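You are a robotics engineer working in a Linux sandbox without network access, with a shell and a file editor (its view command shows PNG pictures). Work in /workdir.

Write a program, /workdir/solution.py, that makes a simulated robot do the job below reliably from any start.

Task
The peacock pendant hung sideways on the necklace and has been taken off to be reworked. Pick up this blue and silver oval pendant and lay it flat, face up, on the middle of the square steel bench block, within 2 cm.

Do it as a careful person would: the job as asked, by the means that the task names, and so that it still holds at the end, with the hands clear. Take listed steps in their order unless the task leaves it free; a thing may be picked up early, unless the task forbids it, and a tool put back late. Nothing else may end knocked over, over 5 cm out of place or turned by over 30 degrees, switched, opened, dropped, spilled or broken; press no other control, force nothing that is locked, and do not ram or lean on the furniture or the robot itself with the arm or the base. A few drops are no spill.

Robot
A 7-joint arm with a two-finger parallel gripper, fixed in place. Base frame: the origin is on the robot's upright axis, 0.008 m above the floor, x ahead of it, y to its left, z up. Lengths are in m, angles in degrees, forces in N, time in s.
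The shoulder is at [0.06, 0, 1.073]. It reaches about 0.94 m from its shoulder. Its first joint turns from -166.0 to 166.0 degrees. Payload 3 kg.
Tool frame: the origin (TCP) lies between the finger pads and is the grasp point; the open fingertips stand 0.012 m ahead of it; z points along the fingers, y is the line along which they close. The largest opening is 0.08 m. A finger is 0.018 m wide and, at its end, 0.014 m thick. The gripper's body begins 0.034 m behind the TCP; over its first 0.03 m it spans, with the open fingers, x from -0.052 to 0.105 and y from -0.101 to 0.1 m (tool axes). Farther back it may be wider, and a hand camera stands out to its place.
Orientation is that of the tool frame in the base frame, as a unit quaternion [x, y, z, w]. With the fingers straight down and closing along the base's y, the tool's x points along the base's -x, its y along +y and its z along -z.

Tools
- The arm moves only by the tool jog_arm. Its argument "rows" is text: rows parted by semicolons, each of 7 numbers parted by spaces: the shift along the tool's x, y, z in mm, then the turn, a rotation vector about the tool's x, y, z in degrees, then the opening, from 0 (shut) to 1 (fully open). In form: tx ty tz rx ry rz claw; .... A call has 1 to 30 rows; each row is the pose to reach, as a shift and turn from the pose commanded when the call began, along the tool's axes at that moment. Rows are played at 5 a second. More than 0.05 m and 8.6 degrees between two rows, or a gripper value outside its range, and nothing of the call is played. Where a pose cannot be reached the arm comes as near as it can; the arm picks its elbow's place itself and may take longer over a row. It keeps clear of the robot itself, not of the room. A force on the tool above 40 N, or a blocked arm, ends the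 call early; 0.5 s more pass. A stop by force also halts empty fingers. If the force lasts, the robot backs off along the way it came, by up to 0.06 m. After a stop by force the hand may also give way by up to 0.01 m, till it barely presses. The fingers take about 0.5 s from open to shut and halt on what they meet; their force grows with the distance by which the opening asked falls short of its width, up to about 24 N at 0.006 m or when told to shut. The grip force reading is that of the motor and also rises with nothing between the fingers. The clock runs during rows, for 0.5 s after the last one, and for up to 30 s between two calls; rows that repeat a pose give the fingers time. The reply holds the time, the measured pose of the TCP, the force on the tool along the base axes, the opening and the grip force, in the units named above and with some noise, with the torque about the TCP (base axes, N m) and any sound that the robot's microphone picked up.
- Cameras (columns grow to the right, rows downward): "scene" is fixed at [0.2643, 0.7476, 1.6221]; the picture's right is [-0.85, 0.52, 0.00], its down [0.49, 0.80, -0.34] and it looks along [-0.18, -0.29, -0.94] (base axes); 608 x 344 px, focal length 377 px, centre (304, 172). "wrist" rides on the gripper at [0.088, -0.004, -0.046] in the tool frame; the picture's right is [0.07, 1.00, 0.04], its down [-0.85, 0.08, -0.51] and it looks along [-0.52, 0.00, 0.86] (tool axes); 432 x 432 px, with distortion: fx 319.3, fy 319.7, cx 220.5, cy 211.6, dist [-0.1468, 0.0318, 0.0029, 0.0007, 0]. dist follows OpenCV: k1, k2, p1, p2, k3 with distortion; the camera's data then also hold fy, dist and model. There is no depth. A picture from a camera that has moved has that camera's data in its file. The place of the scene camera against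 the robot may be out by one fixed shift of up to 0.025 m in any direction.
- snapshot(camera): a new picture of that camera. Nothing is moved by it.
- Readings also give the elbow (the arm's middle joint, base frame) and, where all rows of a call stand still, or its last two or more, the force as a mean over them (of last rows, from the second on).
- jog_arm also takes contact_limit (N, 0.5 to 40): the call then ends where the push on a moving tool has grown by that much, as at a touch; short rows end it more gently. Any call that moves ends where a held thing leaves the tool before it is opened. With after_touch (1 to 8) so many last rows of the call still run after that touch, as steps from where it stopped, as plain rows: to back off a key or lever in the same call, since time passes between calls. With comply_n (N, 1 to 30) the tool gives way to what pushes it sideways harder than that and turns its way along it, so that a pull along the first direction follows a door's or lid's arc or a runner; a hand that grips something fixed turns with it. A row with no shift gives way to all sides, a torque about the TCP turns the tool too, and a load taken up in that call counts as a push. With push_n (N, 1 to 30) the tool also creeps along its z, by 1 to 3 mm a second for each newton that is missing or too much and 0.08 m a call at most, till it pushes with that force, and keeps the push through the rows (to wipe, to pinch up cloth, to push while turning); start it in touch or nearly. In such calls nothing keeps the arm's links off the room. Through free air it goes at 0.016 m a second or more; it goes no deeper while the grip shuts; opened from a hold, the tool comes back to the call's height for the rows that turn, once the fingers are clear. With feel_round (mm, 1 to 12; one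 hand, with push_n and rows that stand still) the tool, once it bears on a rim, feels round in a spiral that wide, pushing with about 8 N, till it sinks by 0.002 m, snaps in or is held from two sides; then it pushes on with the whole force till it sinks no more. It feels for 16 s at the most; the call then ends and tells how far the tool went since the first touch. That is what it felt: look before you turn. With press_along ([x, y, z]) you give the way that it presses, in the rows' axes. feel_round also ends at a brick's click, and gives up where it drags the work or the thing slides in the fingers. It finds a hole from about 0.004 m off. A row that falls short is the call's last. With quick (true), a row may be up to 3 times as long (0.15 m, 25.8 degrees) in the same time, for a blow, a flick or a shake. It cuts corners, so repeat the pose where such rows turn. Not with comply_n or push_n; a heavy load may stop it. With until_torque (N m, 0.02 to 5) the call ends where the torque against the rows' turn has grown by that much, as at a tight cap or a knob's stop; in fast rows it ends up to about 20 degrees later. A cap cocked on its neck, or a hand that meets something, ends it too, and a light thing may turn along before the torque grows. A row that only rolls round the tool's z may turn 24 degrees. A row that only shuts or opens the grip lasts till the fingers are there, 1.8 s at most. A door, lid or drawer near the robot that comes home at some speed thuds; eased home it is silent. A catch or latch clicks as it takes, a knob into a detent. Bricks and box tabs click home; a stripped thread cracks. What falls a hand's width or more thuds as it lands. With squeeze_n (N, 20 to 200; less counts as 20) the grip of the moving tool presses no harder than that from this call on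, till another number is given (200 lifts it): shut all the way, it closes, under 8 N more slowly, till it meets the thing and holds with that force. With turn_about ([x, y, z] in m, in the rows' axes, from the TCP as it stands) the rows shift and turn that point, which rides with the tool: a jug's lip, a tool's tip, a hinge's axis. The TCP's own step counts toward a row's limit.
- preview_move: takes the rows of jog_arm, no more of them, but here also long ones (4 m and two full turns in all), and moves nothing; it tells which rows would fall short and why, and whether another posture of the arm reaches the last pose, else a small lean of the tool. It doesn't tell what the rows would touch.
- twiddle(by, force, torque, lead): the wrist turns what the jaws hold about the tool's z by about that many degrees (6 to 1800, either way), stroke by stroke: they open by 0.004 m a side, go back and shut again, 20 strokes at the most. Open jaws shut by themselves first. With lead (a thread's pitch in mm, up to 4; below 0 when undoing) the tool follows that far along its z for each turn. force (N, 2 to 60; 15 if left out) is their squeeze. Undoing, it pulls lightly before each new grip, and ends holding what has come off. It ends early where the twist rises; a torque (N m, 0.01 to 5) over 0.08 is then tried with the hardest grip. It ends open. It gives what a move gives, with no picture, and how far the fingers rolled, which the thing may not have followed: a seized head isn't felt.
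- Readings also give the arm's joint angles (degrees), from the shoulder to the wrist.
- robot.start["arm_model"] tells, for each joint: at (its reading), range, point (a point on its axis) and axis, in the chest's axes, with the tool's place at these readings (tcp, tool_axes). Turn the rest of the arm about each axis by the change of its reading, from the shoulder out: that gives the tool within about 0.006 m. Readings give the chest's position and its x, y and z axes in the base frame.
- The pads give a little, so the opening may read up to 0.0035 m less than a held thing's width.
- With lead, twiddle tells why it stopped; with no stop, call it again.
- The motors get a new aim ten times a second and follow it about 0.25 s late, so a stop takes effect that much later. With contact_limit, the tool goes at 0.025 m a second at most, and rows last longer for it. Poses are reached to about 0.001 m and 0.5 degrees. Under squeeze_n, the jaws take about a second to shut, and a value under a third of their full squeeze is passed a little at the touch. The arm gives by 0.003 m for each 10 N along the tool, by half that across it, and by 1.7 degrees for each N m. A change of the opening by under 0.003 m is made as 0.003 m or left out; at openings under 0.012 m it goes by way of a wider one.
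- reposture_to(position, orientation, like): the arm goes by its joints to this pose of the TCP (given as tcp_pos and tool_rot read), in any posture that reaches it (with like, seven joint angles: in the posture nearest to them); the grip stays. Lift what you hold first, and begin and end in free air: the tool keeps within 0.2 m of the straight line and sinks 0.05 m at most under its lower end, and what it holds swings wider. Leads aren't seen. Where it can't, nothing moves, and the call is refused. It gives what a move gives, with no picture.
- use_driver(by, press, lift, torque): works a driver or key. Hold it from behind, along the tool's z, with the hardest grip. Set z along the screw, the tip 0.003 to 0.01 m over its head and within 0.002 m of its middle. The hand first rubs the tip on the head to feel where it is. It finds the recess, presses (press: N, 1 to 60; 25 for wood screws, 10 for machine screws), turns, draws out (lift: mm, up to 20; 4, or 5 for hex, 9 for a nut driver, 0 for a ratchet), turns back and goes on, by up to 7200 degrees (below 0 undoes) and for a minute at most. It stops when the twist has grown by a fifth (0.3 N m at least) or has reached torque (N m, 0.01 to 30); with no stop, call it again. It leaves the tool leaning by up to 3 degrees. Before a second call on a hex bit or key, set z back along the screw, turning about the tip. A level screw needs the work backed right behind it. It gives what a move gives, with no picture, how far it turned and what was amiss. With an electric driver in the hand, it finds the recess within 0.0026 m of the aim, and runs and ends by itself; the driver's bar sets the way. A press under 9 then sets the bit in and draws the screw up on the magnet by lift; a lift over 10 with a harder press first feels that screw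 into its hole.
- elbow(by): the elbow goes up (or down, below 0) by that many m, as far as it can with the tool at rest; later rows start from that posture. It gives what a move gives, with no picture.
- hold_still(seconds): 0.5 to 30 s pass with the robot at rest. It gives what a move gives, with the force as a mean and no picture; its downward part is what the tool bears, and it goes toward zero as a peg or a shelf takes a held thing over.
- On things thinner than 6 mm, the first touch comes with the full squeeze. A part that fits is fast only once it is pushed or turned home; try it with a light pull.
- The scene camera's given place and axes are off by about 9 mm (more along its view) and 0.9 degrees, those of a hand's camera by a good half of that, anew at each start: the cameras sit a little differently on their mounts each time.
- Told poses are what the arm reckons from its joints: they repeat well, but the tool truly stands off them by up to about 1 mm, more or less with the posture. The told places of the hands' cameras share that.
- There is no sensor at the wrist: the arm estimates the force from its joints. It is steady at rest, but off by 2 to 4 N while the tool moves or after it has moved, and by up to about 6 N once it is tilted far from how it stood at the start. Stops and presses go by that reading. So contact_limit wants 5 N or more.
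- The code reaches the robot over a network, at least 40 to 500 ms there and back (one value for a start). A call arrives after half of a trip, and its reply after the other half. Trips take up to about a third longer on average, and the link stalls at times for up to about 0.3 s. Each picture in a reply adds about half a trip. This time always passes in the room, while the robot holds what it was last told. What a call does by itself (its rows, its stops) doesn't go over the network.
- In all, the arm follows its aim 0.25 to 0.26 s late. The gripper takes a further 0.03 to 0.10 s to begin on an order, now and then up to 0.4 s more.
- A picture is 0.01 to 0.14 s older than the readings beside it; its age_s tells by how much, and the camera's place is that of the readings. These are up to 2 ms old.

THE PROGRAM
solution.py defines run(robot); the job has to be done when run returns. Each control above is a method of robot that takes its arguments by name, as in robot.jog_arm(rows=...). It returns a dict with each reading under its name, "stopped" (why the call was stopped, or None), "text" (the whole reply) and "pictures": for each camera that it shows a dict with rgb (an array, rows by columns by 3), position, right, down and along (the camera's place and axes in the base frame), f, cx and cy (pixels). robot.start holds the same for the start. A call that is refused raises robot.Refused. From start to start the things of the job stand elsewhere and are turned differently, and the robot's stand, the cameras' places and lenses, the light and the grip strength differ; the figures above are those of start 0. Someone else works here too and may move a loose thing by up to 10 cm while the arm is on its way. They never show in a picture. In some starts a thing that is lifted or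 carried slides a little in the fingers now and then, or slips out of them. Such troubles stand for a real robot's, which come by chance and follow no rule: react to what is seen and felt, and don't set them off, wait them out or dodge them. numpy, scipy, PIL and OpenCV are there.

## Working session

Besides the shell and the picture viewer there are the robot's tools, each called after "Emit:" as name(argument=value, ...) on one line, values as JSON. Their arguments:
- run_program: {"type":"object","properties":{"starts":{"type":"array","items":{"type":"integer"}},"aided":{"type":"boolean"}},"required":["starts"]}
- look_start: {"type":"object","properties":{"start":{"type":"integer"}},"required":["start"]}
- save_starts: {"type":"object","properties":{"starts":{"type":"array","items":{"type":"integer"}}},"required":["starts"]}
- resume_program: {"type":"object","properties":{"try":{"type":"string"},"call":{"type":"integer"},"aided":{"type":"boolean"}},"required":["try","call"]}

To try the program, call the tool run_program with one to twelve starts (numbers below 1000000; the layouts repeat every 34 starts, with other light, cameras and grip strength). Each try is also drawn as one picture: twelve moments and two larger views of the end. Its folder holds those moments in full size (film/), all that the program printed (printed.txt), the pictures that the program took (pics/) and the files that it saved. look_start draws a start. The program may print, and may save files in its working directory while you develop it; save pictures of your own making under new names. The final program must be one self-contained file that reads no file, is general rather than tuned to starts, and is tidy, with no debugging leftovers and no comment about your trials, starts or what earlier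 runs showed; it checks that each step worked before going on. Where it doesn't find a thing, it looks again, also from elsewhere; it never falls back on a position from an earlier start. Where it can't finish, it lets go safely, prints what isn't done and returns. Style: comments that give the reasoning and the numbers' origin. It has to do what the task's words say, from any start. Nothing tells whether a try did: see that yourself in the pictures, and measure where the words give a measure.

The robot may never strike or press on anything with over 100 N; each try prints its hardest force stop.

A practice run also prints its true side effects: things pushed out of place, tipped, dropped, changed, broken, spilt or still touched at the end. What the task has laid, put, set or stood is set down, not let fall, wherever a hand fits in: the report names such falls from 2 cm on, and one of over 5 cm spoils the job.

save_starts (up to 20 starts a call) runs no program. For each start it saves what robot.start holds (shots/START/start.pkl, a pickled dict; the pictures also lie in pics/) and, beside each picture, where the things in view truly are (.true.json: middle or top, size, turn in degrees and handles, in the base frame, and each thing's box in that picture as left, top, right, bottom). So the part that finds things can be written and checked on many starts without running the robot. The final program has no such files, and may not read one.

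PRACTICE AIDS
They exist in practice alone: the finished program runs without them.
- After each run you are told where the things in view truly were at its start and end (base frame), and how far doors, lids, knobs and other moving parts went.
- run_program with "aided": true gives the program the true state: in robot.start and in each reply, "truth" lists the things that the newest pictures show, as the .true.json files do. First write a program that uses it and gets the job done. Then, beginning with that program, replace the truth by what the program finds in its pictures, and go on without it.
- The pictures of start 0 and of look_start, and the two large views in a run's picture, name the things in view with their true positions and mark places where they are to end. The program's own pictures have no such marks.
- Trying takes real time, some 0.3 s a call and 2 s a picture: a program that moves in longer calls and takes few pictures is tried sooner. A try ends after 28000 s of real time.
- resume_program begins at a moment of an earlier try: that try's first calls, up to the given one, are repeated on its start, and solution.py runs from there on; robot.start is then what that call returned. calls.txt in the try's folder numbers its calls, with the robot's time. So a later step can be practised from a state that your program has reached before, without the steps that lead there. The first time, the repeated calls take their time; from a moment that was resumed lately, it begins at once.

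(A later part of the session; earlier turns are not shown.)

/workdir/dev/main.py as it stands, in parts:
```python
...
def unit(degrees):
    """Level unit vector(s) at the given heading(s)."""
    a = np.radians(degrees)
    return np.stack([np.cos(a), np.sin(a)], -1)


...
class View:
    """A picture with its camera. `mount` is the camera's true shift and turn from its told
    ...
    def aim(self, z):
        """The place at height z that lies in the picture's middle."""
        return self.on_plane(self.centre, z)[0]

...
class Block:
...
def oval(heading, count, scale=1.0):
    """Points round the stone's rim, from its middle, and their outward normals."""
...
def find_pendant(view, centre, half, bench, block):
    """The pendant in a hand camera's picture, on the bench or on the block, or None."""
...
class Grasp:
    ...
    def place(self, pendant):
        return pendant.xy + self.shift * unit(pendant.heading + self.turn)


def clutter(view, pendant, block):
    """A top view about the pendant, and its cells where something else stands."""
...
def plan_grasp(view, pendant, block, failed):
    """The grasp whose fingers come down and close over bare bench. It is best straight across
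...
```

```bash
cd /workdir && sed -n 308,512p dev/main.py
```

```text
# ---------------------------------------------------------------- the pendant

@dataclass
class Pendant:
    xy: np.ndarray      # the stone's middle
    ground: float       # the height of what it lies on
    heading: float      # of its long axis
    outline: float      # how much of its rim lies on the oval, 0 to 1
    blue: float         # the share of the oval that is deep blue

    @property
    def face_up(self):
        # The silver peacock hides a good half of the face; the back is bare stone.
        return self.blue < 0.68


def oval(heading, count, scale=1.0):
    """Points round the stone's rim, from its middle, and their outward normals."""
    a, b = STONE_AXES
    t = unit(np.arange(count) * 360 / count)
    axes = unit([heading, heading + 90])
    normals = t * [b, a] / np.linalg.norm(t * [b, a], axis=1)[:, None]
    return t * [a * scale, b * scale] @ axes, normals @ axes


def in_oval(offsets, heading, a, b):
    return np.hypot(offsets @ unit(heading) / a, offsets @ unit(heading + 90) / b) < 1


def blueness(colour):
    return colour[..., 2] - (colour[..., 0] + colour[..., 1]) / 2


def stone_slopes(colour):
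    """Slopes of how much a cell looks like the stone: bluer than the ground, and dark in red."""
    return slopes(np.clip(blueness(colour), 0, 0.5) + 0.6 * np.clip(-colour[..., 0], 0, 1.5))


def guess_pendant(view, centre, half, ground, count):
    """The best (score, place, heading) for a dark, bluish oval of the pendant's size."""
    top = TopView(view, centre, half, 1.5 * MM, ground + RIM_HEIGHT)
    colour = top.against_ground()
    gx, gy = stone_slopes(colour)
    # Copper discs are as large and as dark, but red.
    tint = np.clip(0.6 + 3 * blur(blueness(colour), 4), 0.1, 1)
    # Parts of the pliers and of the robot fit the oval too, but go on beyond it.
    unlike_ground = np.minimum(np.abs(colour).max(2) / 0.5, 1)
    beyond = np.mean([top.shifted(unlike_ground, p) for p in 25 * MM * unit(np.arange(0, 360, 20))], 0)
    headings, scores = np.arange(0, 180, 20), []
    for heading in headings:
        rim = [top.shifted(np.tanh(np.maximum(-gx * n[0] - gy * n[1], 0) / 0.04), p)
               for p, n in zip(*oval(heading, 16))]
        scores.append(np.mean(rim, 0) * tint * (1 - 0.7 * beyond))
    return top.peaks(scores, headings, 30 * MM, count)


def fit_pendant(view, xy, heading, ground):
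    """Fits the oval to the stone's rim near a guess, in a hand camera's picture."""
    top = TopView(view, xy, 45 * MM, 0.5 * MM, ground + RIM_HEIGHT)
    colour = blur(top.against_ground(), 1)
    blue = np.clip(blueness(colour) / 0.5, 0, 1)
    gx, gy = stone_slopes(colour)

    def outline(p):  # p: shift in mm, turn in steps of 5 degrees, size in steps of 5 %
        points, normals = oval(heading + 5 * p[2], 64, 1 + 0.05 * p[3])
        points = points + xy + p[:2] * MM
        inward = -top.sample(gx, points) * normals[:, 0] - top.sample(gy, points) * normals[:, 1]
        spilt = top.sample(blue, points + normals * 1.5 * MM)
        return np.mean(np.tanh(np.maximum(inward, 0) / 0.06) - 0.7 * spilt)

    starts = [np.array([*p, 0.0]) for p in product(range(-4, 5, 2), range(-4, 5, 2), range(-9, 10, 3))]
    fits = [minimize(lambda p: 0.04 * p[3] ** 2 - outline(p), start, method="Nelder-Mead",
                     options={"initial_simplex": start + np.vstack([np.zeros(4), np.eye(4)]),
                              "xatol": 0.05, "fatol": 1e-3})
            for start in sorted(starts, key=outline)[-4:]]
    p = min(fits, key=lambda fit: fit.fun).x
    middle, turned = xy + p[:2] * MM, heading + 5 * p[2]
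    # The stone is much darker than the bench, which the purple pliers' handles are not.
    deep_blue = (blue > 0.5) & (colour[..., 0] < -0.5)
    inside = in_oval(top.xy - middle, turned, *(0.9 * np.array(STONE_AXES)))
    return Pendant(middle, ground, turned, outline(p), deep_blue[inside].mean())


def find_pendant(view, centre, half, bench, block):
    """The pendant in a hand camera's picture, on the bench or on the block, or None."""
    found = []
    for ground, middle, span in ((bench, centre, half), (block.top, block.xy, BLOCK_SIDE)):
        for _, xy, heading in guess_pendant(view, middle, span, ground, 4):
            on_block = block.covers(view.carried_to(xy, ground + RIM_HEIGHT, block.top + RIM_HEIGHT))
            if on_block == (ground == block.top):
                found.append(fit_pendant(view, xy, heading, ground))
    # The peacock hides up to half of the rim and, seen aslant, most of the blue.
    found = [p for p in found if p.outline > 0.3 and p.blue > 0.08]
    return max(found, key=lambda p: p.outline + min(p.blue, 0.3), default=None)


# ---------------------------------------------------------------- the grasp

@dataclass
class Grasp:
    turn: float         # of the hand from the pendant's long axis
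    shift: float        # along the pads, from the pendant's middle
    room: float         # between each open finger and the pendant

    @property
    def span(self):
        """The pendant's width along the line in which the fingers close."""
        c, s = unit(self.turn)
        return 2 * float(np.hypot(STONE_AXES[1] * c, PENDANT_LENGTH / 2 * s))

    def place(self, pendant):
        return pendant.xy + self.shift * unit(pendant.heading + self.turn)


def clutter(view, pendant, block):
    """A top view about the pendant, and its cells where something else stands."""
    top = TopView(view, pendant.xy, 0.07, MM, pendant.ground + RIM_HEIGHT)
    if pendant.ground == block.top:
        return top, np.zeros_like(top.seen)
    colour = blur(top.against_ground(), 0.8)
    tinted = np.linalg.norm(colour - colour.mean(2, keepdims=True), axis=2) > 0.15
    # Shadows are dark too, so grey things are told by their sharp edges.
    sharp = np.hypot(*slopes(top.colour.mean(2))) > 0.04
    taken = (tinted | sharp) & top.seen
    # The pendant itself, with 3 mm for blur; its top shows further from the camera than it is.
    lean = view.carried_to(pendant.xy, pendant.ground + PENDANT_HEIGHT, pendant.ground + RIM_HEIGHT) - pendant.xy
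    for part, scale in ((0, 1), (0.4, 0.95), (1, 0.75)):
        taken &= ~in_oval(top.xy - pendant.xy - part * lean, pendant.heading,
                          scale * PENDANT_LENGTH / 2 + 3 * MM, scale * STONE_AXES[1] + 3 * MM)
    return top, taken | block.covers(top.xy, 2 * MM)


def plan_grasp(view, pendant, block, failed):
    """The grasp whose fingers come down and close over bare bench. It is best straight across
    the stone's middle with room to spare; `failed` holds the turns that didn't work here."""
    top, taken = clutter(view, pendant, block)
    cells = top.xy[taken]

    def cost(grasp):
        heading = pendant.heading + grasp.turn
        offsets = np.abs((cells - grasp.place(pendant)) @ unit([heading, heading + 90]).T)
        gaps = (offsets - [FINGER_WIDTH / 2, grasp.span / 2 + grasp.room + FINGER_THICKNESS]).max(1)
        # Each square mm under a finger counts in full, and less so up to 3 mm beside it.
        crowding = np.clip(1 - gaps / (3 * MM), 0, 1).sum()
        tried = sum(abs(wrap(grasp.turn - turn, period=180)) < 25 for turn in failed)
        return crowding + 0.2 * abs(grasp.turn) + abs(grasp.shift) / MM - 0.8 * grasp.room / MM + 60 * tried

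    # The hand is placed to about 2 mm, so 3 mm is the least room; a 4 mm shift leaves the
    # stone's widest point well on the 18 mm pads.
    return min((Grasp(turn, shift * MM, room * MM) for turn, shift, room in
                product(range(-80, 91, 10), (0, -2, 2, -4, 4), (7, 5, 3))), key=cost)


# ---------------------------------------------------------------- the arm

def hand_rotation(heading, lean=0.0):
    """Fingers down, with the camera looking along `heading`; `lean` turns it towards straight down."""
    return Rotation.from_euler("ZY", [heading, 180 + lean], degrees=True)


def free_heading(heading, xy):
    """The same heading, counted so that a turn to it stays in the last joint's range. That joint
    reads about azimuth less heading, and the middle of its range is -45 degrees."""
    return wrap(heading, azimuth(xy) + 45)


class Arm:
    def __init__(self, robot):
        self.robot = robot
        self.state = robot.start
        self.opening = FULL_OPENING  # as last asked for
        self.mount = np.zeros(6)

    @property
    def position(self):
        return np.array(self.state["tcp_pos"])

    @property
    def rotation(self):
        return Rotation.from_quat(self.state["tool_rot"])

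    @property
    def heading(self):
        x, y, _ = self.rotation.apply([0, 1, 0])
        return free_heading(np.degrees(np.arctan2(-x, y)), self.position)

    @property
    def width(self):
        return self.state["gripper_width"]

    def play(self, rows, **options):
        """Plays rows of (shift in m, turn in degrees, opening in m). True unless it was stopped."""
        text = ";".join(" ".join(f"{v:.3f}" for v in (*np.divide(shift, MM), *turn, opening / FULL_OPENING))
                        for shift, turn, opening in rows)
        self.state = self.robot.jog_arm(rows=text, **options)
        return not self.state["stopped"]

    def move(self, xy, z, heading=None, lean=0.0, step=0.04, **options):
        """Goes in a straight line, by `step` a row. True unless it was stopped. The rows are
        reckoned from the measured pose, as a stop or the end of its reach resets the arm's aim."""
        start, goal = self.position, np.array([*xy, z])
        first = np.array([self.heading, np.degrees(np.arcsin(self.rotation.apply([1, 0, 0])[2]))])
        last = np.array([first[0] if heading is None else free_heading(heading, xy), lean])
        # Rows may turn 8.6 degrees; 20 of them at 7.5 keep a call under half a turn.
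```

View /workdir/runs/006_start4/film.png

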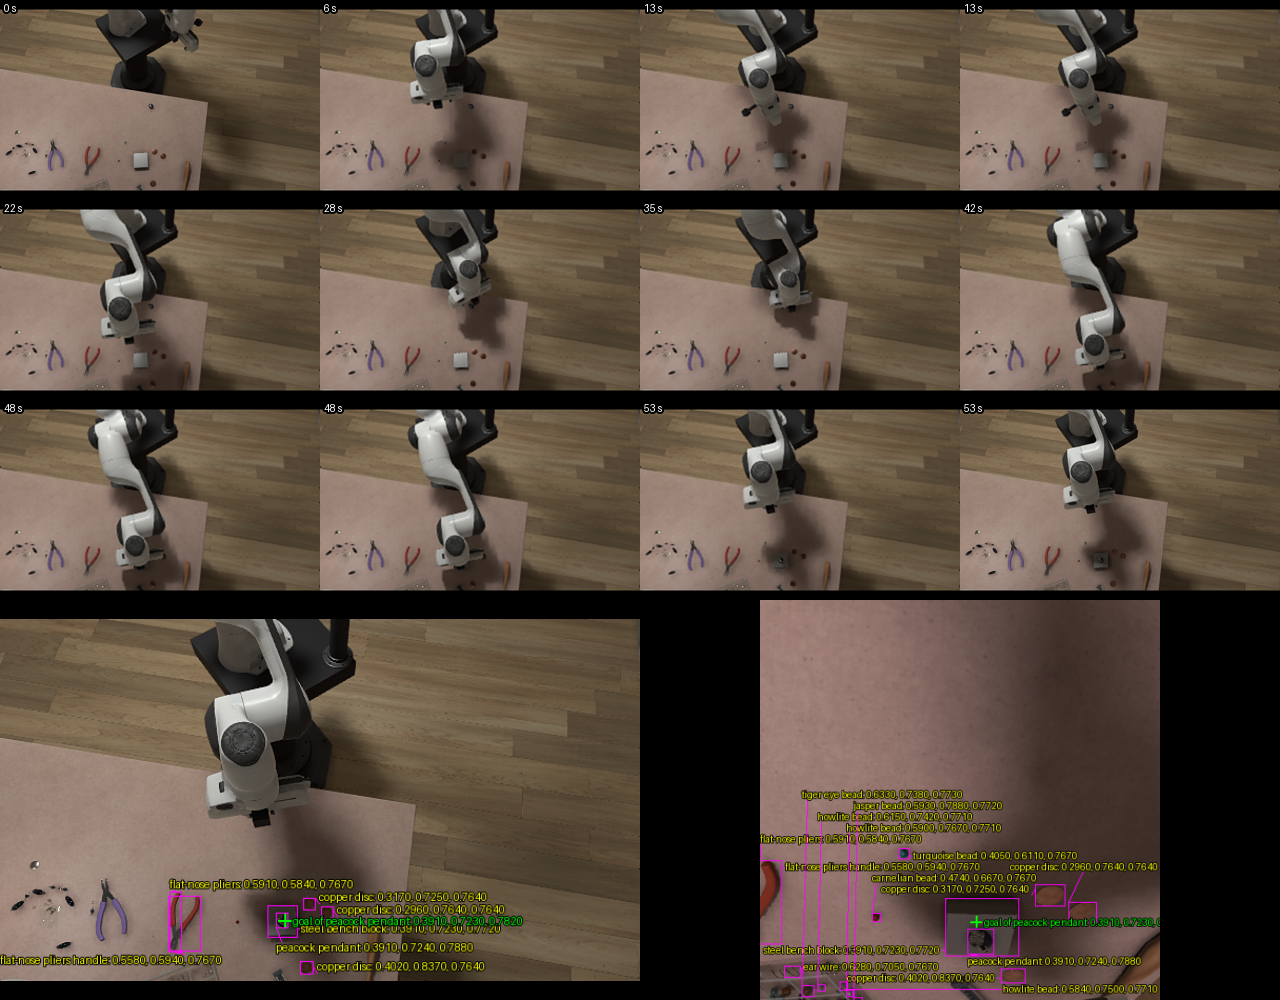

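```bash
cd /workdir && cat > dev/clut.py <<'EOF'
import sys,pickle,re,numpy as np,cv2
sys.path.insert(0,'/workdir/dev')
import main as M
def load(run):
    d=pickle.load(open(run+'/views.pkl','rb'))
    V=[M.View(v['picture'],v['mount'],v['hidden']) for v in d['views']]
    return d,V
def panel(view,p,block,g):
    top,taken=M.clutter(view,p,block)
    img=np.clip((np.exp(top.colour)-4)*1.6,0,255).astype(np.uint8)
    img=cv2.resize(img,None,fx=3,fy=3,interpolation=cv2.INTER_LINEAR)
    t=cv2.resize(np.uint8(taken),None,fx=3,fy=3,interpolation=cv2.INTER_NEAREST)>0
    img2=img.copy(); img2[t]=img2[t]//2+np.uint8([127,127,0])
    px=lambda xy:((np.array(xy)-top.corner)/top.step*3+1).astype(np.int32)
    h=p.heading+g.turn
    for s in(-1,1):
        c=[g.place(p)+a*M.unit(h)*M.FINGER_WIDTH/2+s*M.unit(h+90)*(g.span/2+g.room+b*M.FINGER_THICKNESS) for a,b in((-1,0),(1,0),(1,1),(-1,1))]
        cv2.polylines(img2,[px(c)],True,(0,255,0),1)
    cv2.polylines(img2,[px(M.oval(p.heading,32)[0]+p.xy)],True,(255,0,0),1)
    return np.vstack([img,img2])[:, :, ::-1]
if __name__=='__main__':
    out=[]
    for run in sys.argv[1:]:
        d,V=load(run); block=M.Block(**d['block'])
        L=open(run+'/log.txt').read().split('\n')
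        for i,l in enumerate(L):
            if l.startswith('plan_grasp'):
                n=int(re.search(r'V(\d+)',L[i-1]).group(1))
                p=M.find_pendant(V[n],V[n].aim(d['bench']),0.12,d['bench'],block)
                g=M.plan_grasp(V[n],p,block,[])
                print(run,n,g); im=panel(V[n],p,block,g).copy(); cv2.putText(im,run[-10:]+' V%d'%n,(5,15),0,0.5,(255,255,255)); out.append(im)
    while len(out)%4: out.append(np.zeros_like(out[0]))
    cv2.imwrite('/tmp/c.png',np.vstack([np.hstack(out[i:i+4]) for i in range(0,len(out),4)]))
EOF
python dev/clut.py runs/006_start{0,4,22}
```

```text
runs/006_start0 7 Grasp(turn=0, shift=0.0, room=0.007)
runs/006_start0 9 Grasp(turn=0, shift=0.0, room=0.007)
runs/006_start4 7 Grasp(turn=-20, shift=0.0, room=0.007)
runs/006_start22 7 Grasp(turn=0, shift=-0.002, room=0.007)
```

View /tmp/c.png

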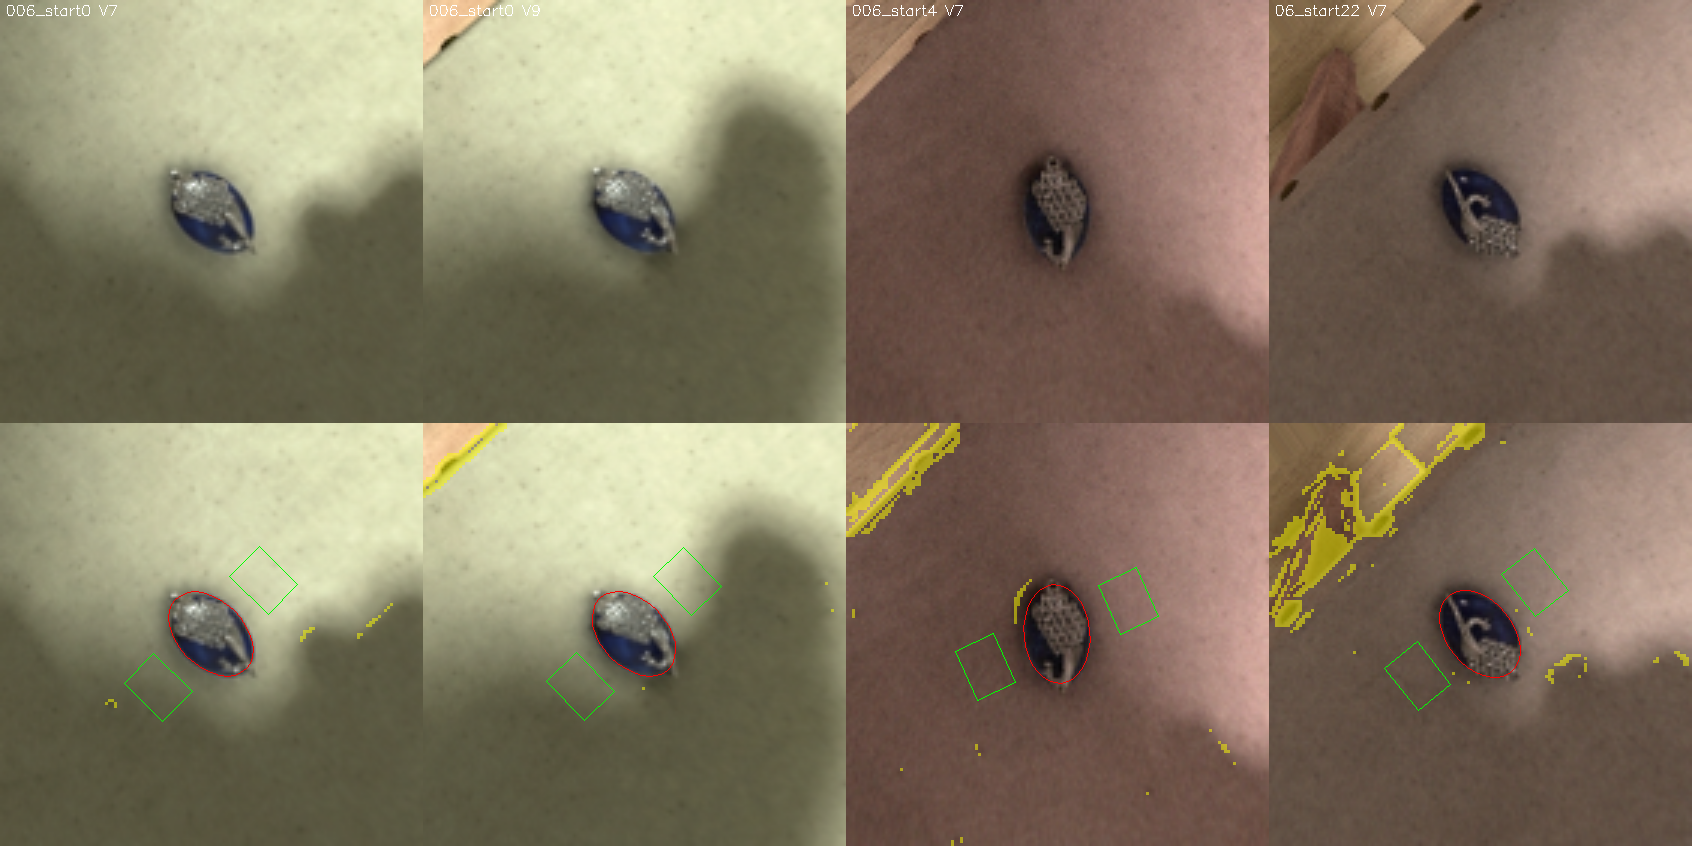

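Emit:
run_program(starts=[104,105,107,108,109,110,111,112,113,114,115,116])

```text
start 104: the program ran to its end; ended at 66 s after 33 calls; force stops 0; side effects: none; picture: runs/007_start104/film.png
truly, at the start (base frame, m): peacock pendant middle [0.164, 0.454, 0.766], turned -142.0 degrees; bench block face top [0.314, 0.704, 0.779], turned -56.0 degrees; flat-nose pliers handle middle [0.455, 0.529, 0.765], turned to -0.0 degrees (shut 17.0, open 0.0); flat-nose pliers middle [0.488, 0.534, 0.765], turned 84.0 degrees; turquoise bead middle [0.431, 0.633, 0.764], turned -47.0 degrees; steel bench block middle [0.314, 0.704, 0.77], turned -50.0 degrees; chain-nose pliers middle [0.566, 0.43, 0.765], turned -61.0 degrees; chain-nose pliers handle middle [0.593, 0.453, 0.765], turned to -0.0 degrees (shut 17.0, open 0.0); copper disc middle [0.224, 0.769, 0.761], turned -67.0 degrees; carnelian bead middle [0.469, 0.721, 0.764], turned -46.0 degrees; copper disc middle [0.272, 0.781, 0.761], turned -77.0 degrees
truly, at the end (base frame, m): steel bench block middle [0.314, 0.704, 0.77], turned -50.0 degrees; copper disc middle [0.224, 0.769, 0.761], turned -67.0 degrees; copper disc middle [0.272, 0.781, 0.761], turned -77.0 degrees; copper disc middle [0.276, 0.811, 0.761], turned -81.0 degrees; chain-nose pliers middle [0.566, 0.43, 0.765], turned -61.0 degrees; caliper slide middle [0.386, 0.866, 0.767], slid to 0.022 (shut 0.0, open 0.1); chasing hammer middle [0.184, 0.878, 0.773], turned 21.0 degrees; digital caliper middle [0.416, 0.861, 0.765], turned 14.0 degrees; chain-nose pliers handle middle [0.593, 0.453, 0.765], turned to -0.0 degrees (shut 17.0, open 0.0); bead organiser box middle [0.585, 0.747, 0.774], turned -73.0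 degrees
truly, parts that move: flat-nose pliers handle turns from 17 (shut) to 0 (open) degrees: -0 at the start, -0 to -0 on the way, -0 at the end; chain-nose pliers handle turns from 17 (shut) to 0 (open) degrees: -0 at the start, -0 to -0 on the way, -0 at the end; caliper slide slides from 0 (shut) to 100 (open) mm: 22 at the start, 22 to 22 on the way, 22 at the end; white task lamp switch turns from 0 (shut) to 60 (open) degrees: 60 at the start, 60 to 60 on the way, 60 at the end; white task lamp post turns from 0 (shut) to 60 (open) degrees: -0 at the start, -0 to -0 on the way, -0 at the end
Done: the pendant lies face up on the middle of the bench block.

start 105: the program ran to its end; ended at 60 s after 32 calls; force stops 0; side effects: none; picture: runs/007_start105/film.png
truly, at the start (base frame, m): peacock pendant middle [0.418, 0.46, 0.772], turned -73.0 degrees; bench block face top [0.375, 0.656, 0.785], turned -52.0 degrees; chain-nose pliers middle [0.623, 0.333, 0.77], turned -22.0 degrees; chain-nose pliers handle middle [0.629, 0.367, 0.771], turned to -0.0 degrees (shut 17.0, open 0.0); round pendant blank middle [0.791, 0.231, 0.767], turned 137.0 degrees; stone bead link middle [0.752, 0.328, 0.77], turned 137.0 degrees; stone bead link middle [0.774, 0.307, 0.77], turned -43.0 degrees; wire-wrapped silk bead middle [0.753, 0.359, 0.771], turned -81.0 degrees; flat-nose pliers middle [0.536, 0.506, 0.771], turned 20.0 degrees; wire-wrapped silk bead middle [0.804, 0.301, 0.772], turned -44.0 degrees; stone bead link middle [0.831, 0.294, 0.77], turned -139.0 degrees
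truly, at the end (base frame, m): peacock pendant middle [0.377, 0.656, 0.791], turned -74.0 degrees; bench block face top [0.375, 0.656, 0.785], turned -52.0 degrees; turquoise bead middle [0.384, 0.546, 0.77], turned 12.0 degrees; steel bench block middle [0.375, 0.656, 0.776], turned -46.0 degrees; copper disc middle [0.29, 0.706, 0.767], turned -25.0 degrees; carnelian bead middle [0.48, 0.611, 0.77], turned -10.0 degrees; flat-nose pliers handle middle [0.516, 0.536, 0.771], turned to -0.0 degrees (shut 17.0, open 0.0); copper disc middle [0.293, 0.739, 0.767], turned -35.0 degrees; flat-nose pliers middle [0.536, 0.506, 0.771], turned 20.0 degrees; copper disc middle [0.337, 0.759, 0.767], turned -73.0 degrees; stone bead link middle [0.554, 0.641, 0.774], turned -59.0 degrees; stone bead link middle [0.569, 0.647, 0.774], turned -84.0 degrees; ear wire middle [0.539, 0.702, 0.771], turned -61.0 degrees; caliper slide middle [0.394, 0.819, 0.773], slid to 0.022 (shut 0.0, open 0.1); turquoise bead middle [0.585, 0.669, 0.775], turned 25.0 degrees; tiger eye bead middle [0.579, 0.687, 0.776], turned 72.0 degrees
truly, parts that move: chain-nose pliers handle turns from 17 (shut) to 0 (open) degrees: -0 at the start, -0 to -0 on the way, -0 at the end; flat-nose pliers handle turns from 17 (shut) to 0 (open) degrees: -0 at the start, -0 to -0 on the way, -0 at the end; caliper slide slides from 0 (shut) to 100 (open) mm: 22 at the start, 22 to 22 on the way, 22 at the end
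Done: the pendant lies face up on the middle of the bench block.

start 107: the program ran to its end; ended at 52 s after 33 calls; force stops 0; side effects: pendant tipped; pendant doesn't lie flat; picture: runs/007_start107/film.png
truly, at the start (base frame, m): peacock pendant middle [0.06, 0.604, 0.762], turned -99.0 degrees; bench block face top [0.259, 0.69, 0.775], turned -45.0 degrees; steel bench block middle [0.259, 0.69, 0.766], turned -39.0 degrees; copper disc middle [0.192, 0.755, 0.757], turned -48.0 degrees; copper disc middle [0.22, 0.751, 0.757], turned -60.0 degrees; turquoise bead middle [0.369, 0.645, 0.76], turned 32.0 degrees; carnelian bead middle [0.352, 0.677, 0.76], turned -91.0 degrees; copper disc middle [0.217, 0.788, 0.757], turned -12.0 degrees; flat-nose pliers middle [0.452, 0.565, 0.76], turned 17.0 degrees; flat-nose pliers handle middle [0.434, 0.596, 0.761], turned to -0.0 degrees (shut 17.0, open 0.0); digital caliper middle [0.263, 0.808, 0.761], turned -30.0 degrees; caliper slide middle [0.245, 0.833, 0.762], slid to 0.022 (shut 0.0, open 0.1); chain-nose pliers middle [0.512, 0.4, 0.76], turned -47.0 degrees; stone bead link middle [0.498, 0.673, 0.764], turned -39.0 degrees
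truly, at the end (base frame, m): peacock pendant middle [0.049, 0.602, 0.76], turned 22.0 degrees; copper disc middle [0.192, 0.755, 0.757], turned -48.0 degrees; steel bench block middle [0.259, 0.69, 0.766], turned -39.0 degrees; copper disc middle [0.22, 0.751, 0.757], turned -60.0 degrees; copper disc middle [0.217, 0.788, 0.757], turned -12.0 degrees; caliper slide middle [0.245, 0.833, 0.762], slid to 0.022 (shut 0.0, open 0.1); digital caliper middle [0.263, 0.808, 0.761], turned -30.0 degrees; chasing hammer middle [0.159, 0.909, 0.769], turned 24.0 degrees; flat-nose pliers handle middle [0.434, 0.596, 0.761], turned to -0.0 degrees (shut 17.0, open 0.0); flat-nose pliers middle [0.452, 0.565, 0.76], turned 17.0 degrees
truly, parts that move: flat-nose pliers handle turns from 17 (shut) to 0 (open) degrees: -0 at the start, -0 to -0 on the way, -0 at the end; caliper slide slides from 0 (shut) to 100 (open) mm: 22 at the start, 22 to 22 on the way, 22 at the end; chain-nose pliers handle turns from 17 (shut) to 0 (open) degrees: -0 at the start, -0 to -0 on the way, -0 at the end; bead box lid turns from 0 (shut) to 105 (open) degrees: 105 at the start, 105 to 105 on the way, 105 at the end
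Not done: the pendant lies face down and was not turned over.

start 108: the program ran to its end; ended at 77 s after 46 calls; force stops 0; side effects: none; picture: runs/007_start108/film.png
truly, at the start (base frame, m): peacock pendant middle [0.411, 0.458, 0.759], turned -122.0 degrees; bench block face top [0.308, 0.745, 0.773], turned -36.0 degrees; chain-nose pliers middle [0.602, 0.483, 0.758], turned -29.0 degrees; flat-nose pliers middle [0.511, 0.657, 0.758], turned -11.0 degrees; chain-nose pliers handle middle [0.611, 0.517, 0.758], turned to -0.0 degrees (shut 17.0, open 0.0); flat-nose pliers handle middle [0.51, 0.695, 0.759], turned to -0.0 degrees (shut 17.0, open 0.0); steel bench block middle [0.308, 0.745, 0.763], turned -30.0 degrees; copper disc middle [0.226, 0.723, 0.754], turned 20.0 degrees; wire-wrapped silk bead middle [0.68, 0.508, 0.759], turned -76.0 degrees; stone bead link middle [0.718, 0.399, 0.758], turned -173.0 degrees; wire-wrapped silk bead middle [0.719, 0.47, 0.759], turned -78.0 degrees; stone bead link middle [0.723, 0.526, 0.758], turned 51.0 degrees; stone bead link middle [0.743, 0.419, 0.758], turned -40.0 degrees; stone bead link middle [0.587, 0.745, 0.762], turned -24.0 degrees
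truly, at the end (base frame, m): peacock pendant middle [0.306, 0.745, 0.778], turned -102.0 degrees; bench block face top [0.308, 0.745, 0.773], turned -36.0 degrees; copper disc middle [0.226, 0.723, 0.754], turned 20.0 degrees; steel bench block middle [0.308, 0.745, 0.763], turned -30.0 degrees; turquoise bead middle [0.414, 0.693, 0.758], turned -20.0 degrees; copper disc middle [0.239, 0.826, 0.754], turned -59.0 degrees; flat-nose pliers middle [0.511, 0.657, 0.758], turned -11.0 degrees; carnelian bead middle [0.464, 0.734, 0.758], turned -95.0 degrees; copper disc middle [0.31, 0.833, 0.754], turned -49.0 degrees; flat-nose pliers handle middle [0.51, 0.695, 0.759], turned to -0.0 degrees (shut 17.0, open 0.0); chain-nose pliers middle [0.602, 0.483, 0.758], turned -29.0 degrees; chasing hammer middle [0.207, 0.857, 0.766], turned 69.0 degrees; caliper slide middle [0.357, 0.913, 0.76], slid to 0.022 (shut 0.0, open 0.1); digital caliper middle [0.381, 0.893, 0.758], turned -16.0 degrees; chain-nose pliers handle middle [0.611, 0.517, 0.758], turned to -0.0 degrees (shut 17.0, open 0.0); stone bead link middle [0.587, 0.745, 0.762], turned -24.0 degrees
truly, parts that move: chain-nose pliers handle turns from 17 (shut) to 0 (open) degrees: -0 at the start, -0 to -0 on the way, -0 at the end; flat-nose pliers handle turns from 17 (shut) to 0 (open) degrees: -0 at the start, -0 to -0 on the way, -0 at the end; caliper slide slides from 0 (shut) to 100 (open) mm: 22 at the start, 22 to 22 on the way, 22 at the end
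Done: the pendant lies face up on the middle of the bench block.

start 109: the program ran to its end; ended at 48 s after 31 calls; force stops 0; side effects: pendant tipped; pendant doesn't lie flat; picture: runs/007_start109/film.png
truly, at the start (base frame, m): peacock pendant middle [0.321, 0.624, 0.775], turned 43.0 degrees; bench block face top [0.485, 0.621, 0.788], turned -34.0 degrees; turquoise bead middle [0.527, 0.554, 0.773], turned 4.0 degrees; steel bench block middle [0.485, 0.621, 0.779], turned -28.0 degrees; copper disc middle [0.4, 0.661, 0.77], turned -70.0 degrees; copper disc middle [0.426, 0.672, 0.77], turned -54.0 degrees; flat-nose pliers middle [0.648, 0.466, 0.774], turned -31.0 degrees; carnelian bead middle [0.612, 0.545, 0.773], turned -1.0 degrees; flat-nose pliers handle middle [0.659, 0.5, 0.774], turned to -0.0 degrees (shut 17.0, open 0.0); copper disc middle [0.542, 0.659, 0.77], turned -95.0 degrees; chain-nose pliers middle [0.691, 0.257, 0.774], turned -1.0 degrees; chain-nose pliers handle middle [0.682, 0.295, 0.774], turned to -0.0 degrees (shut 17.0, open 0.0)
truly, at the end (base frame, m): peacock pendant middle [0.478, 0.606, 0.792], turned -73.0 degrees; bench block face top [0.485, 0.621, 0.788], turned -34.0 degrees; steel bench block middle [0.485, 0.621, 0.779], turned -28.0 degrees; copper disc middle [0.4, 0.661, 0.77], turned -70.0 degrees; copper disc middle [0.426, 0.672, 0.77], turned -54.0 degrees; copper disc middle [0.542, 0.659, 0.77], turned -95.0 degrees; flat-nose pliers middle [0.648, 0.466, 0.774], turned -31.0 degrees; flat-nose pliers handle middle [0.659, 0.5, 0.774], turned to -0.0 degrees (shut 17.0, open 0.0); chain-nose pliers handle middle [0.682, 0.295, 0.774], turned to -0.0 degrees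 (shut 17.0, open 0.0); chasing hammer middle [0.352, 0.807, 0.782], turned 27.0 degrees; chain-nose pliers middle [0.691, 0.257, 0.774], turned -1.0 degrees; tiger eye bead middle [0.747, 0.631, 0.779], turned 36.0 degrees; tiger eye bead middle [0.777, 0.624, 0.779], turned 130.0 degrees
truly, parts that move: flat-nose pliers handle turns from 17 (shut) to 0 (open) degrees: -0 at the start, -0 to -0 on the way, -0 at the end; chain-nose pliers handle turns from 17 (shut) to 0 (open) degrees: -0 at the start, -0 to -0 on the way, -0 at the end; caliper slide slides from 0 (shut) to 100 (open) mm: 22 at the start, 22 to 22 on the way, 22 at the end
Not done: the pendant lies face down and was not turned over.

start 110: the program ran to its end; ended at 79 s after 40 calls; force stops 0; side effects: none; picture: runs/007_start110/film.png
truly, at the start (base frame, m): peacock pendant middle [0.071, 0.612, 0.761], turned -64.0 degrees; bench block face top [0.269, 0.713, 0.774], turned -35.0 degrees; copper disc middle [0.199, 0.674, 0.756], turned -2.0 degrees; steel bench block middle [0.269, 0.713, 0.765], turned -29.0 degrees; flat-nose pliers middle [0.452, 0.535, 0.76], turned 2.0 degrees; carnelian bead middle [0.344, 0.709, 0.759], turned -49.0 degrees; copper disc middle [0.183, 0.791, 0.756], turned -4.0 degrees; turquoise bead middle [0.395, 0.661, 0.759], turned 35.0 degrees; flat-nose pliers handle middle [0.443, 0.57, 0.76], turned to -0.0 degrees (shut 17.0, open 0.0); copper disc middle [0.304, 0.781, 0.756], turned -26.0 degrees
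truly, at the end (base frame, m): peacock pendant middle [0.268, 0.715, 0.78], turned -47.0 degrees; bench block face top [0.269, 0.713, 0.774], turned -35.0 degrees; copper disc middle [0.199, 0.674, 0.756], turned -2.0 degrees; steel bench block middle [0.269, 0.713, 0.765], turned -29.0 degrees; carnelian bead middle [0.344, 0.709, 0.759], turned -49.0 degrees; turquoise bead middle [0.395, 0.661, 0.759], turned 35.0 degrees; flat-nose pliers middle [0.452, 0.535, 0.76], turned 2.0 degrees; flat-nose pliers handle middle [0.443, 0.57, 0.76], turned to -0.0 degrees (shut 17.0, open 0.0); copper disc middle [0.183, 0.791, 0.756], turned -4.0 degrees; copper disc middle [0.304, 0.781, 0.756], turned -26.0 degrees; howlite bead middle [0.462, 0.728, 0.763], turned 2.0 degrees; howlite bead middle [0.462, 0.745, 0.763], turned 143.0 degrees; jasper bead middle [0.46, 0.766, 0.764], turned 2.0 degrees; howlite bead middle [0.477, 0.744, 0.763], turned 49.0 degrees; howlite bead middle [0.493, 0.729, 0.763], turned 96.0 degrees; jasper bead middle [0.46, 0.783, 0.764], turned 143.0 degrees
truly, parts that move: flat-nose pliers handle turns from 17 (shut) to 0 (open) degrees: -0 at the start, -0 to -0 on the way, -0 at the end; caliper slide slides from 0 (shut) to 100 (open) mm: 22 at the start, 22 to 22 on the way, 22 at the end; bead box lid turns from 0 (shut) to 105 (open) degrees: 105 at the start, 105 to 105 on the way, 105 at the end; chain-nose pliers handle turns from 17 (shut) to 0 (open) degrees: -0 at the start, -0 to -0 on the way, -0 at the end; bead box catch turns from 0 (shut) to 30 (open) degrees: -0 at the start, -0 to -0 on the way, -0 at the end; white task lamp switch turns from 0 (shut) to 60 (open) degrees: 60 at the start, 60 to 60 on the way, 60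 at the end
Done: the pendant lies face up on the middle of the bench block.

start 111: the program ran to its end; ended at 58 s after 33 calls; force stops 0; side effects: none; picture: runs/007_start111/film.png
truly, at the start (base frame, m): peacock pendant middle [0.115, 0.653, 0.771], turned -123.0 degrees; bench block face top [0.419, 0.686, 0.784], turned -49.0 degrees; steel bench block middle [0.419, 0.686, 0.774], turned -43.0 degrees; copper disc middle [0.342, 0.774, 0.766], turned -28.0 degrees; copper disc middle [0.372, 0.79, 0.766], turned 5.0 degrees
truly, at the end (base frame, m): peacock pendant middle [0.418, 0.686, 0.79], turned -118.0 degrees; bench block face top [0.419, 0.686, 0.784], turned -49.0 degrees; steel bench block middle [0.419, 0.686, 0.774], turned -43.0 degrees; flat-nose pliers middle [0.592, 0.551, 0.769], turned -29.0 degrees; copper disc middle [0.342, 0.774, 0.766], turned -28.0 degrees; copper disc middle [0.43, 0.773, 0.766], turned -80.0 degrees; copper disc middle [0.372, 0.79, 0.766], turned 5.0 degrees; flat-nose pliers handle middle [0.601, 0.584, 0.769], turned to -0.0 degrees (shut 17.0, open 0.0); chasing hammer middle [0.278, 0.796, 0.777], turned 52.0 degrees; tiger eye bead middle [0.652, 0.652, 0.775], turned 107.0 degrees; chain-nose pliers middle [0.663, 0.385, 0.77], turned -33.0 degrees; digital caliper middle [0.499, 0.824, 0.769], turned -85.0 degrees; tiger eye bead middle [0.649, 0.674, 0.775], turned 60.0 degrees; bead organiser box middle [0.663, 0.653, 0.779], turned -34.0 degrees; chain-nose pliers handle middle [0.676, 0.422, 0.77], turned to -0.0 degrees (shut 17.0, open 0.0); caliper slide middle [0.509, 0.853, 0.771], slid to 0.022 (shut 0.0, open 0.1)
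truly, parts that move: flat-nose pliers handle turns from 17 (shut) to 0 (open) degrees: -0 at the start, -0 to -0 on the way, -0 at the end; chain-nose pliers handle turns from 17 (shut) to 0 (open) degrees: -0 at the start, -0 to -0 on the way, -0 at the end; caliper slide slides from 0 (shut) to 100 (open) mm: 22 at the start, 22 to 22 on the way, 22 at the end; bead box lid turns from 0 (shut) to 105 (open) degrees: 105 at the start, 105 to 105 on the way, 105 at the end; large jump ring end turns from 0 (shut) to 35 (open) degrees: 0 at the start, 0 to 0 on the way, 0 at the end; large jump ring end turns from 0 (shut) to 35 (open) degrees: -0 at the start, -0 to -0 on the way, -0 at the end
Done: the pendant lies face up on the middle of the bench block.

start 112: the program ran to its end; ended at 24 s after 25 calls; force stops 0; side effects: none; picture: runs/007_start112/film.png
truly, at the start (base frame, m): peacock pendant middle [0.068, 0.484, 0.769], turned 158.0 degrees; bench block face top [0.252, 0.695, 0.782], turned -58.0 degrees
truly, at the end (base frame, m): peacock pendant middle [0.068, 0.484, 0.769], turned 158.0 degrees; bench block face top [0.252, 0.695, 0.782], turned -58.0 degrees
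Not done: the bench top could not be measured, so the pendant was left where it is.

start 113: the program ran to its end; ended at 64 s after 32 calls; force stops 0; side effects: none; picture: runs/007_start113/film.png
truly, at the start (base frame, m): peacock pendant middle [0.221, 0.686, 0.762], turned -147.0 degrees; bench block face top [0.467, 0.651, 0.775], turned -62.0 degrees
truly, at the end (base frame, m): peacock pendant middle [0.467, 0.653, 0.781], turned -147.0 degrees; bench block face top [0.467, 0.651, 0.775], turned -62.0 degrees; copper disc middle [0.368, 0.649, 0.757], turned -56.0 degrees; steel bench block middle [0.467, 0.651, 0.766], turned -56.0 degrees; flat-nose pliers middle [0.559, 0.473, 0.761], turned -5.0 degrees; flat-nose pliers handle middle [0.554, 0.511, 0.761], turned to -0.0 degrees (shut 17.0, open 0.0); copper disc middle [0.508, 0.699, 0.757], turned -65.0 degrees; copper disc middle [0.439, 0.74, 0.757], turned -87.0 degrees; chasing hammer middle [0.401, 0.802, 0.769], turned 54.0 degrees
truly, parts that move: flat-nose pliers handle turns from 17 (shut) to 0 (open) degrees: -0 at the start, -0 to -0 on the way, -0 at the end; caliper slide slides from 0 (shut) to 100 (open) mm: 22 at the start, 22 to 22 on the way, 22 at the end; chain-nose pliers handle turns from 17 (shut) to 0 (open) degrees: -0 at the start, -0 to -0 on the way, -0 at the end
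Done: the pendant lies face up on the middle of the bench block.

start 114: the program ran to its end; ended at 70 s after 35 calls; force stops 0; side effects: none; picture: runs/007_start114/film.png
truly, at the start (base frame, m): peacock pendant middle [0.268, 0.39, 0.759], turned -30.0 degrees; bench block face top [0.301, 0.674, 0.772], turned -60.0 degrees; steel bench block middle [0.301, 0.674, 0.762], turned -54.0 degrees; copper disc middle [0.27, 0.748, 0.754], turned -100.0 degrees; turquoise bead middle [0.355, 0.605, 0.757], turned -40.0 degrees; copper disc middle [0.273, 0.775, 0.754], turned -60.0 degrees
truly, at the end (base frame, m): peacock pendant middle [0.303, 0.672, 0.778], turned -72.0 degrees; bench block face top [0.301, 0.674, 0.772], turned -60.0 degrees; turquoise bead middle [0.355, 0.605, 0.757], turned -40.0 degrees; steel bench block middle [0.301, 0.674, 0.762], turned -54.0 degrees; carnelian bead middle [0.434, 0.617, 0.757], turned -15.0 degrees; flat-nose pliers handle middle [0.447, 0.595, 0.757], turned to -0.0 degrees (shut 17.0, open 0.0); copper disc middle [0.27, 0.748, 0.754], turned -100.0 degrees; flat-nose pliers middle [0.482, 0.588, 0.757], turned 66.0 degrees; copper disc middle [0.273, 0.775, 0.754], turned -60.0 degrees; copper disc middle [0.304, 0.786, 0.754], turned -60.0 degrees; digital caliper middle [0.361, 0.78, 0.757], turned -82.0 degrees; caliper slide middle [0.37, 0.81, 0.759], slid to 0.022 (shut 0.0, open 0.1); chasing hammer middle [0.228, 0.803, 0.765], turned 78.0 degrees; amethyst bead middle [0.59, 0.683, 0.761], turned 133.0 degrees; amethyst bead middle [0.596, 0.714, 0.761], turned 39.0 degrees; bead organiser box middle [0.575, 0.778, 0.767], turned -102.0 degrees
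truly, parts that move: flat-nose pliers handle turns from 17 (shut) to 0 (open) degrees: -0 at the start, -0 to -0 on the way, -0 at the end; caliper slide slides from 0 (shut) to 100 (open) mm: 22 at the start, 22 to 22 on the way, 22 at the end; chain-nose pliers handle turns from 17 (shut) to 0 (open) degrees: -0 at the start, -0 to -0 on the way, -0 at the end; bead box catch turns from 0 (shut) to 30 (open) degrees: -0 at the start, -0 to -0 on the way, -0 at the end; bead box lid turns from 0 (shut) to 105 (open) degrees: 105 at the start, 105 to 105 on the way, 105 at the end; white task lamp switch turns from 0 (shut) to 60 (open) degrees: 60 at the start, 60 to 60 on the way, 60 at the end
Done: the pendant lies face up on the middle of the bench block.

start 115: the program ran to its end; ended at 55 s after 38 calls; force stops 0; side effects: none; picture: runs/007_start115/film.png
truly, at the start (base frame, m): peacock pendant middle [0.294, 0.568, 0.768], turned -170.0 degrees; bench block face top [0.365, 0.701, 0.782], turned -40.0 degrees
truly, at the end (base frame, m): peacock pendant middle [0.363, 0.698, 0.787], turned 126.0 degrees; bench block face top [0.365, 0.701, 0.782], turned -40.0 degrees; flat-nose pliers handle middle [0.429, 0.532, 0.767], turned to -0.0 degrees (shut 17.0, open 0.0); steel bench block middle [0.365, 0.701, 0.772], turned -34.0 degrees; turquoise bead middle [0.436, 0.64, 0.767], turned -32.0 degrees; flat-nose pliers middle [0.467, 0.534, 0.767], turned 80.0 degrees; copper disc middle [0.267, 0.732, 0.763], turned 6.0 degrees; copper disc middle [0.3, 0.76, 0.763], turned 1.0 degrees; carnelian bead middle [0.469, 0.717, 0.767], turned -49.0 degrees; copper disc middle [0.327, 0.784, 0.763], turned -91.0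 degrees; digital caliper middle [0.43, 0.824, 0.767], turned -26.0 degrees; caliper slide middle [0.411, 0.848, 0.769], slid to 0.022 (shut 0.0, open 0.1); chain-nose pliers middle [0.667, 0.349, 0.767], turned -66.0 degrees; chasing hammer middle [0.274, 0.893, 0.775], turned 51.0 degrees
truly, parts that move: flat-nose pliers handle turns from 17 (shut) to 0 (open) degrees: -0 at the start, -0 to -0 on the way, -0 at the end; caliper slide slides from 0 (shut) to 100 (open) mm: 22 at the start, 22 to 22 on the way, 22 at the end
Done: the pendant lies face up on the middle of the bench block.

start 116: the program ran to its end; ended at 59 s after 39 calls; force stops 0; side effects: none; picture: runs/007_start116/film.png
truly, at the start (base frame, m): peacock pendant middle [0.467, 0.278, 0.764], turned 169.0 degrees; bench block face top [0.432, 0.612, 0.777], turned -56.0 degrees; stone bead link middle [0.738, 0.223, 0.762], turned 126.0 degrees; chain-nose pliers middle [0.654, 0.292, 0.762], turned -107.0 degrees; chain-nose pliers handle middle [0.689, 0.29, 0.763], turned to -0.0 degrees (shut 17.0, open 0.0); round pendant blank middle [0.808, 0.127, 0.759], turned -51.0 degrees; stone bead link middle [0.801, 0.204, 0.762], turned -51.0 degrees; wire-wrapped silk bead middle [0.787, 0.259, 0.763], turned -89.0 degrees; wire-wrapped silk bead middle [0.83, 0.194, 0.764], turned -52.0 degrees
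truly, at the end (base frame, m): peacock pendant middle [0.431, 0.613, 0.783], turned 167.0 degrees; bench block face top [0.432, 0.612, 0.777], turned -56.0 degrees; steel bench block middle [0.432, 0.612, 0.768], turned -50.0 degrees; copper disc middle [0.41, 0.67, 0.759], turned -7.0 degrees; turquoise bead middle [0.531, 0.559, 0.762], turned 38.0 degrees; copper disc middle [0.373, 0.688, 0.759], turned -80.0 degrees; carnelian bead middle [0.537, 0.601, 0.762], turned -32.0 degrees; copper disc middle [0.47, 0.673, 0.759], turned -104.0 degrees; flat-nose pliers middle [0.599, 0.444, 0.763], turned -26.0 degrees; flat-nose pliers handle middle [0.608, 0.482, 0.763], turned to -0.0 degrees (shut 17.0, open 0.0); digital caliper middle [0.5, 0.761, 0.763], turned -96.0 degrees; stone bead link middle [0.641, 0.642, 0.766], turned -79.0 degrees; chasing hammer middle [0.336, 0.789, 0.771], turned 35.0 degrees; chain-nose pliers middle [0.654, 0.292, 0.762], turned -107.0 degrees; bead organiser box middle [0.687, 0.668, 0.772], turned -89.0 degrees; tiger eye bead middle [0.681, 0.708, 0.768], turned -42.0 degrees
truly, parts that move: chain-nose pliers handle turns from 17 (shut) to 0 (open) degrees: -0 at the start, -0 to -0 on the way, -0 at the end; flat-nose pliers handle turns from 17 (shut) to 0 (open) degrees: -0 at the start, -0 to -0 on the way, -0 at the end; caliper slide slides from 0 (shut) to 100 (open) mm: 22 at the start, 22 to 22 on the way, 22 at the end; white task lamp switch turns from 0 (shut) to 60 (open) degrees: 60 at the start, 60 to 60 on the way, 60 at the end
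Done: the pendant lies face up on the middle of the bench block.
```

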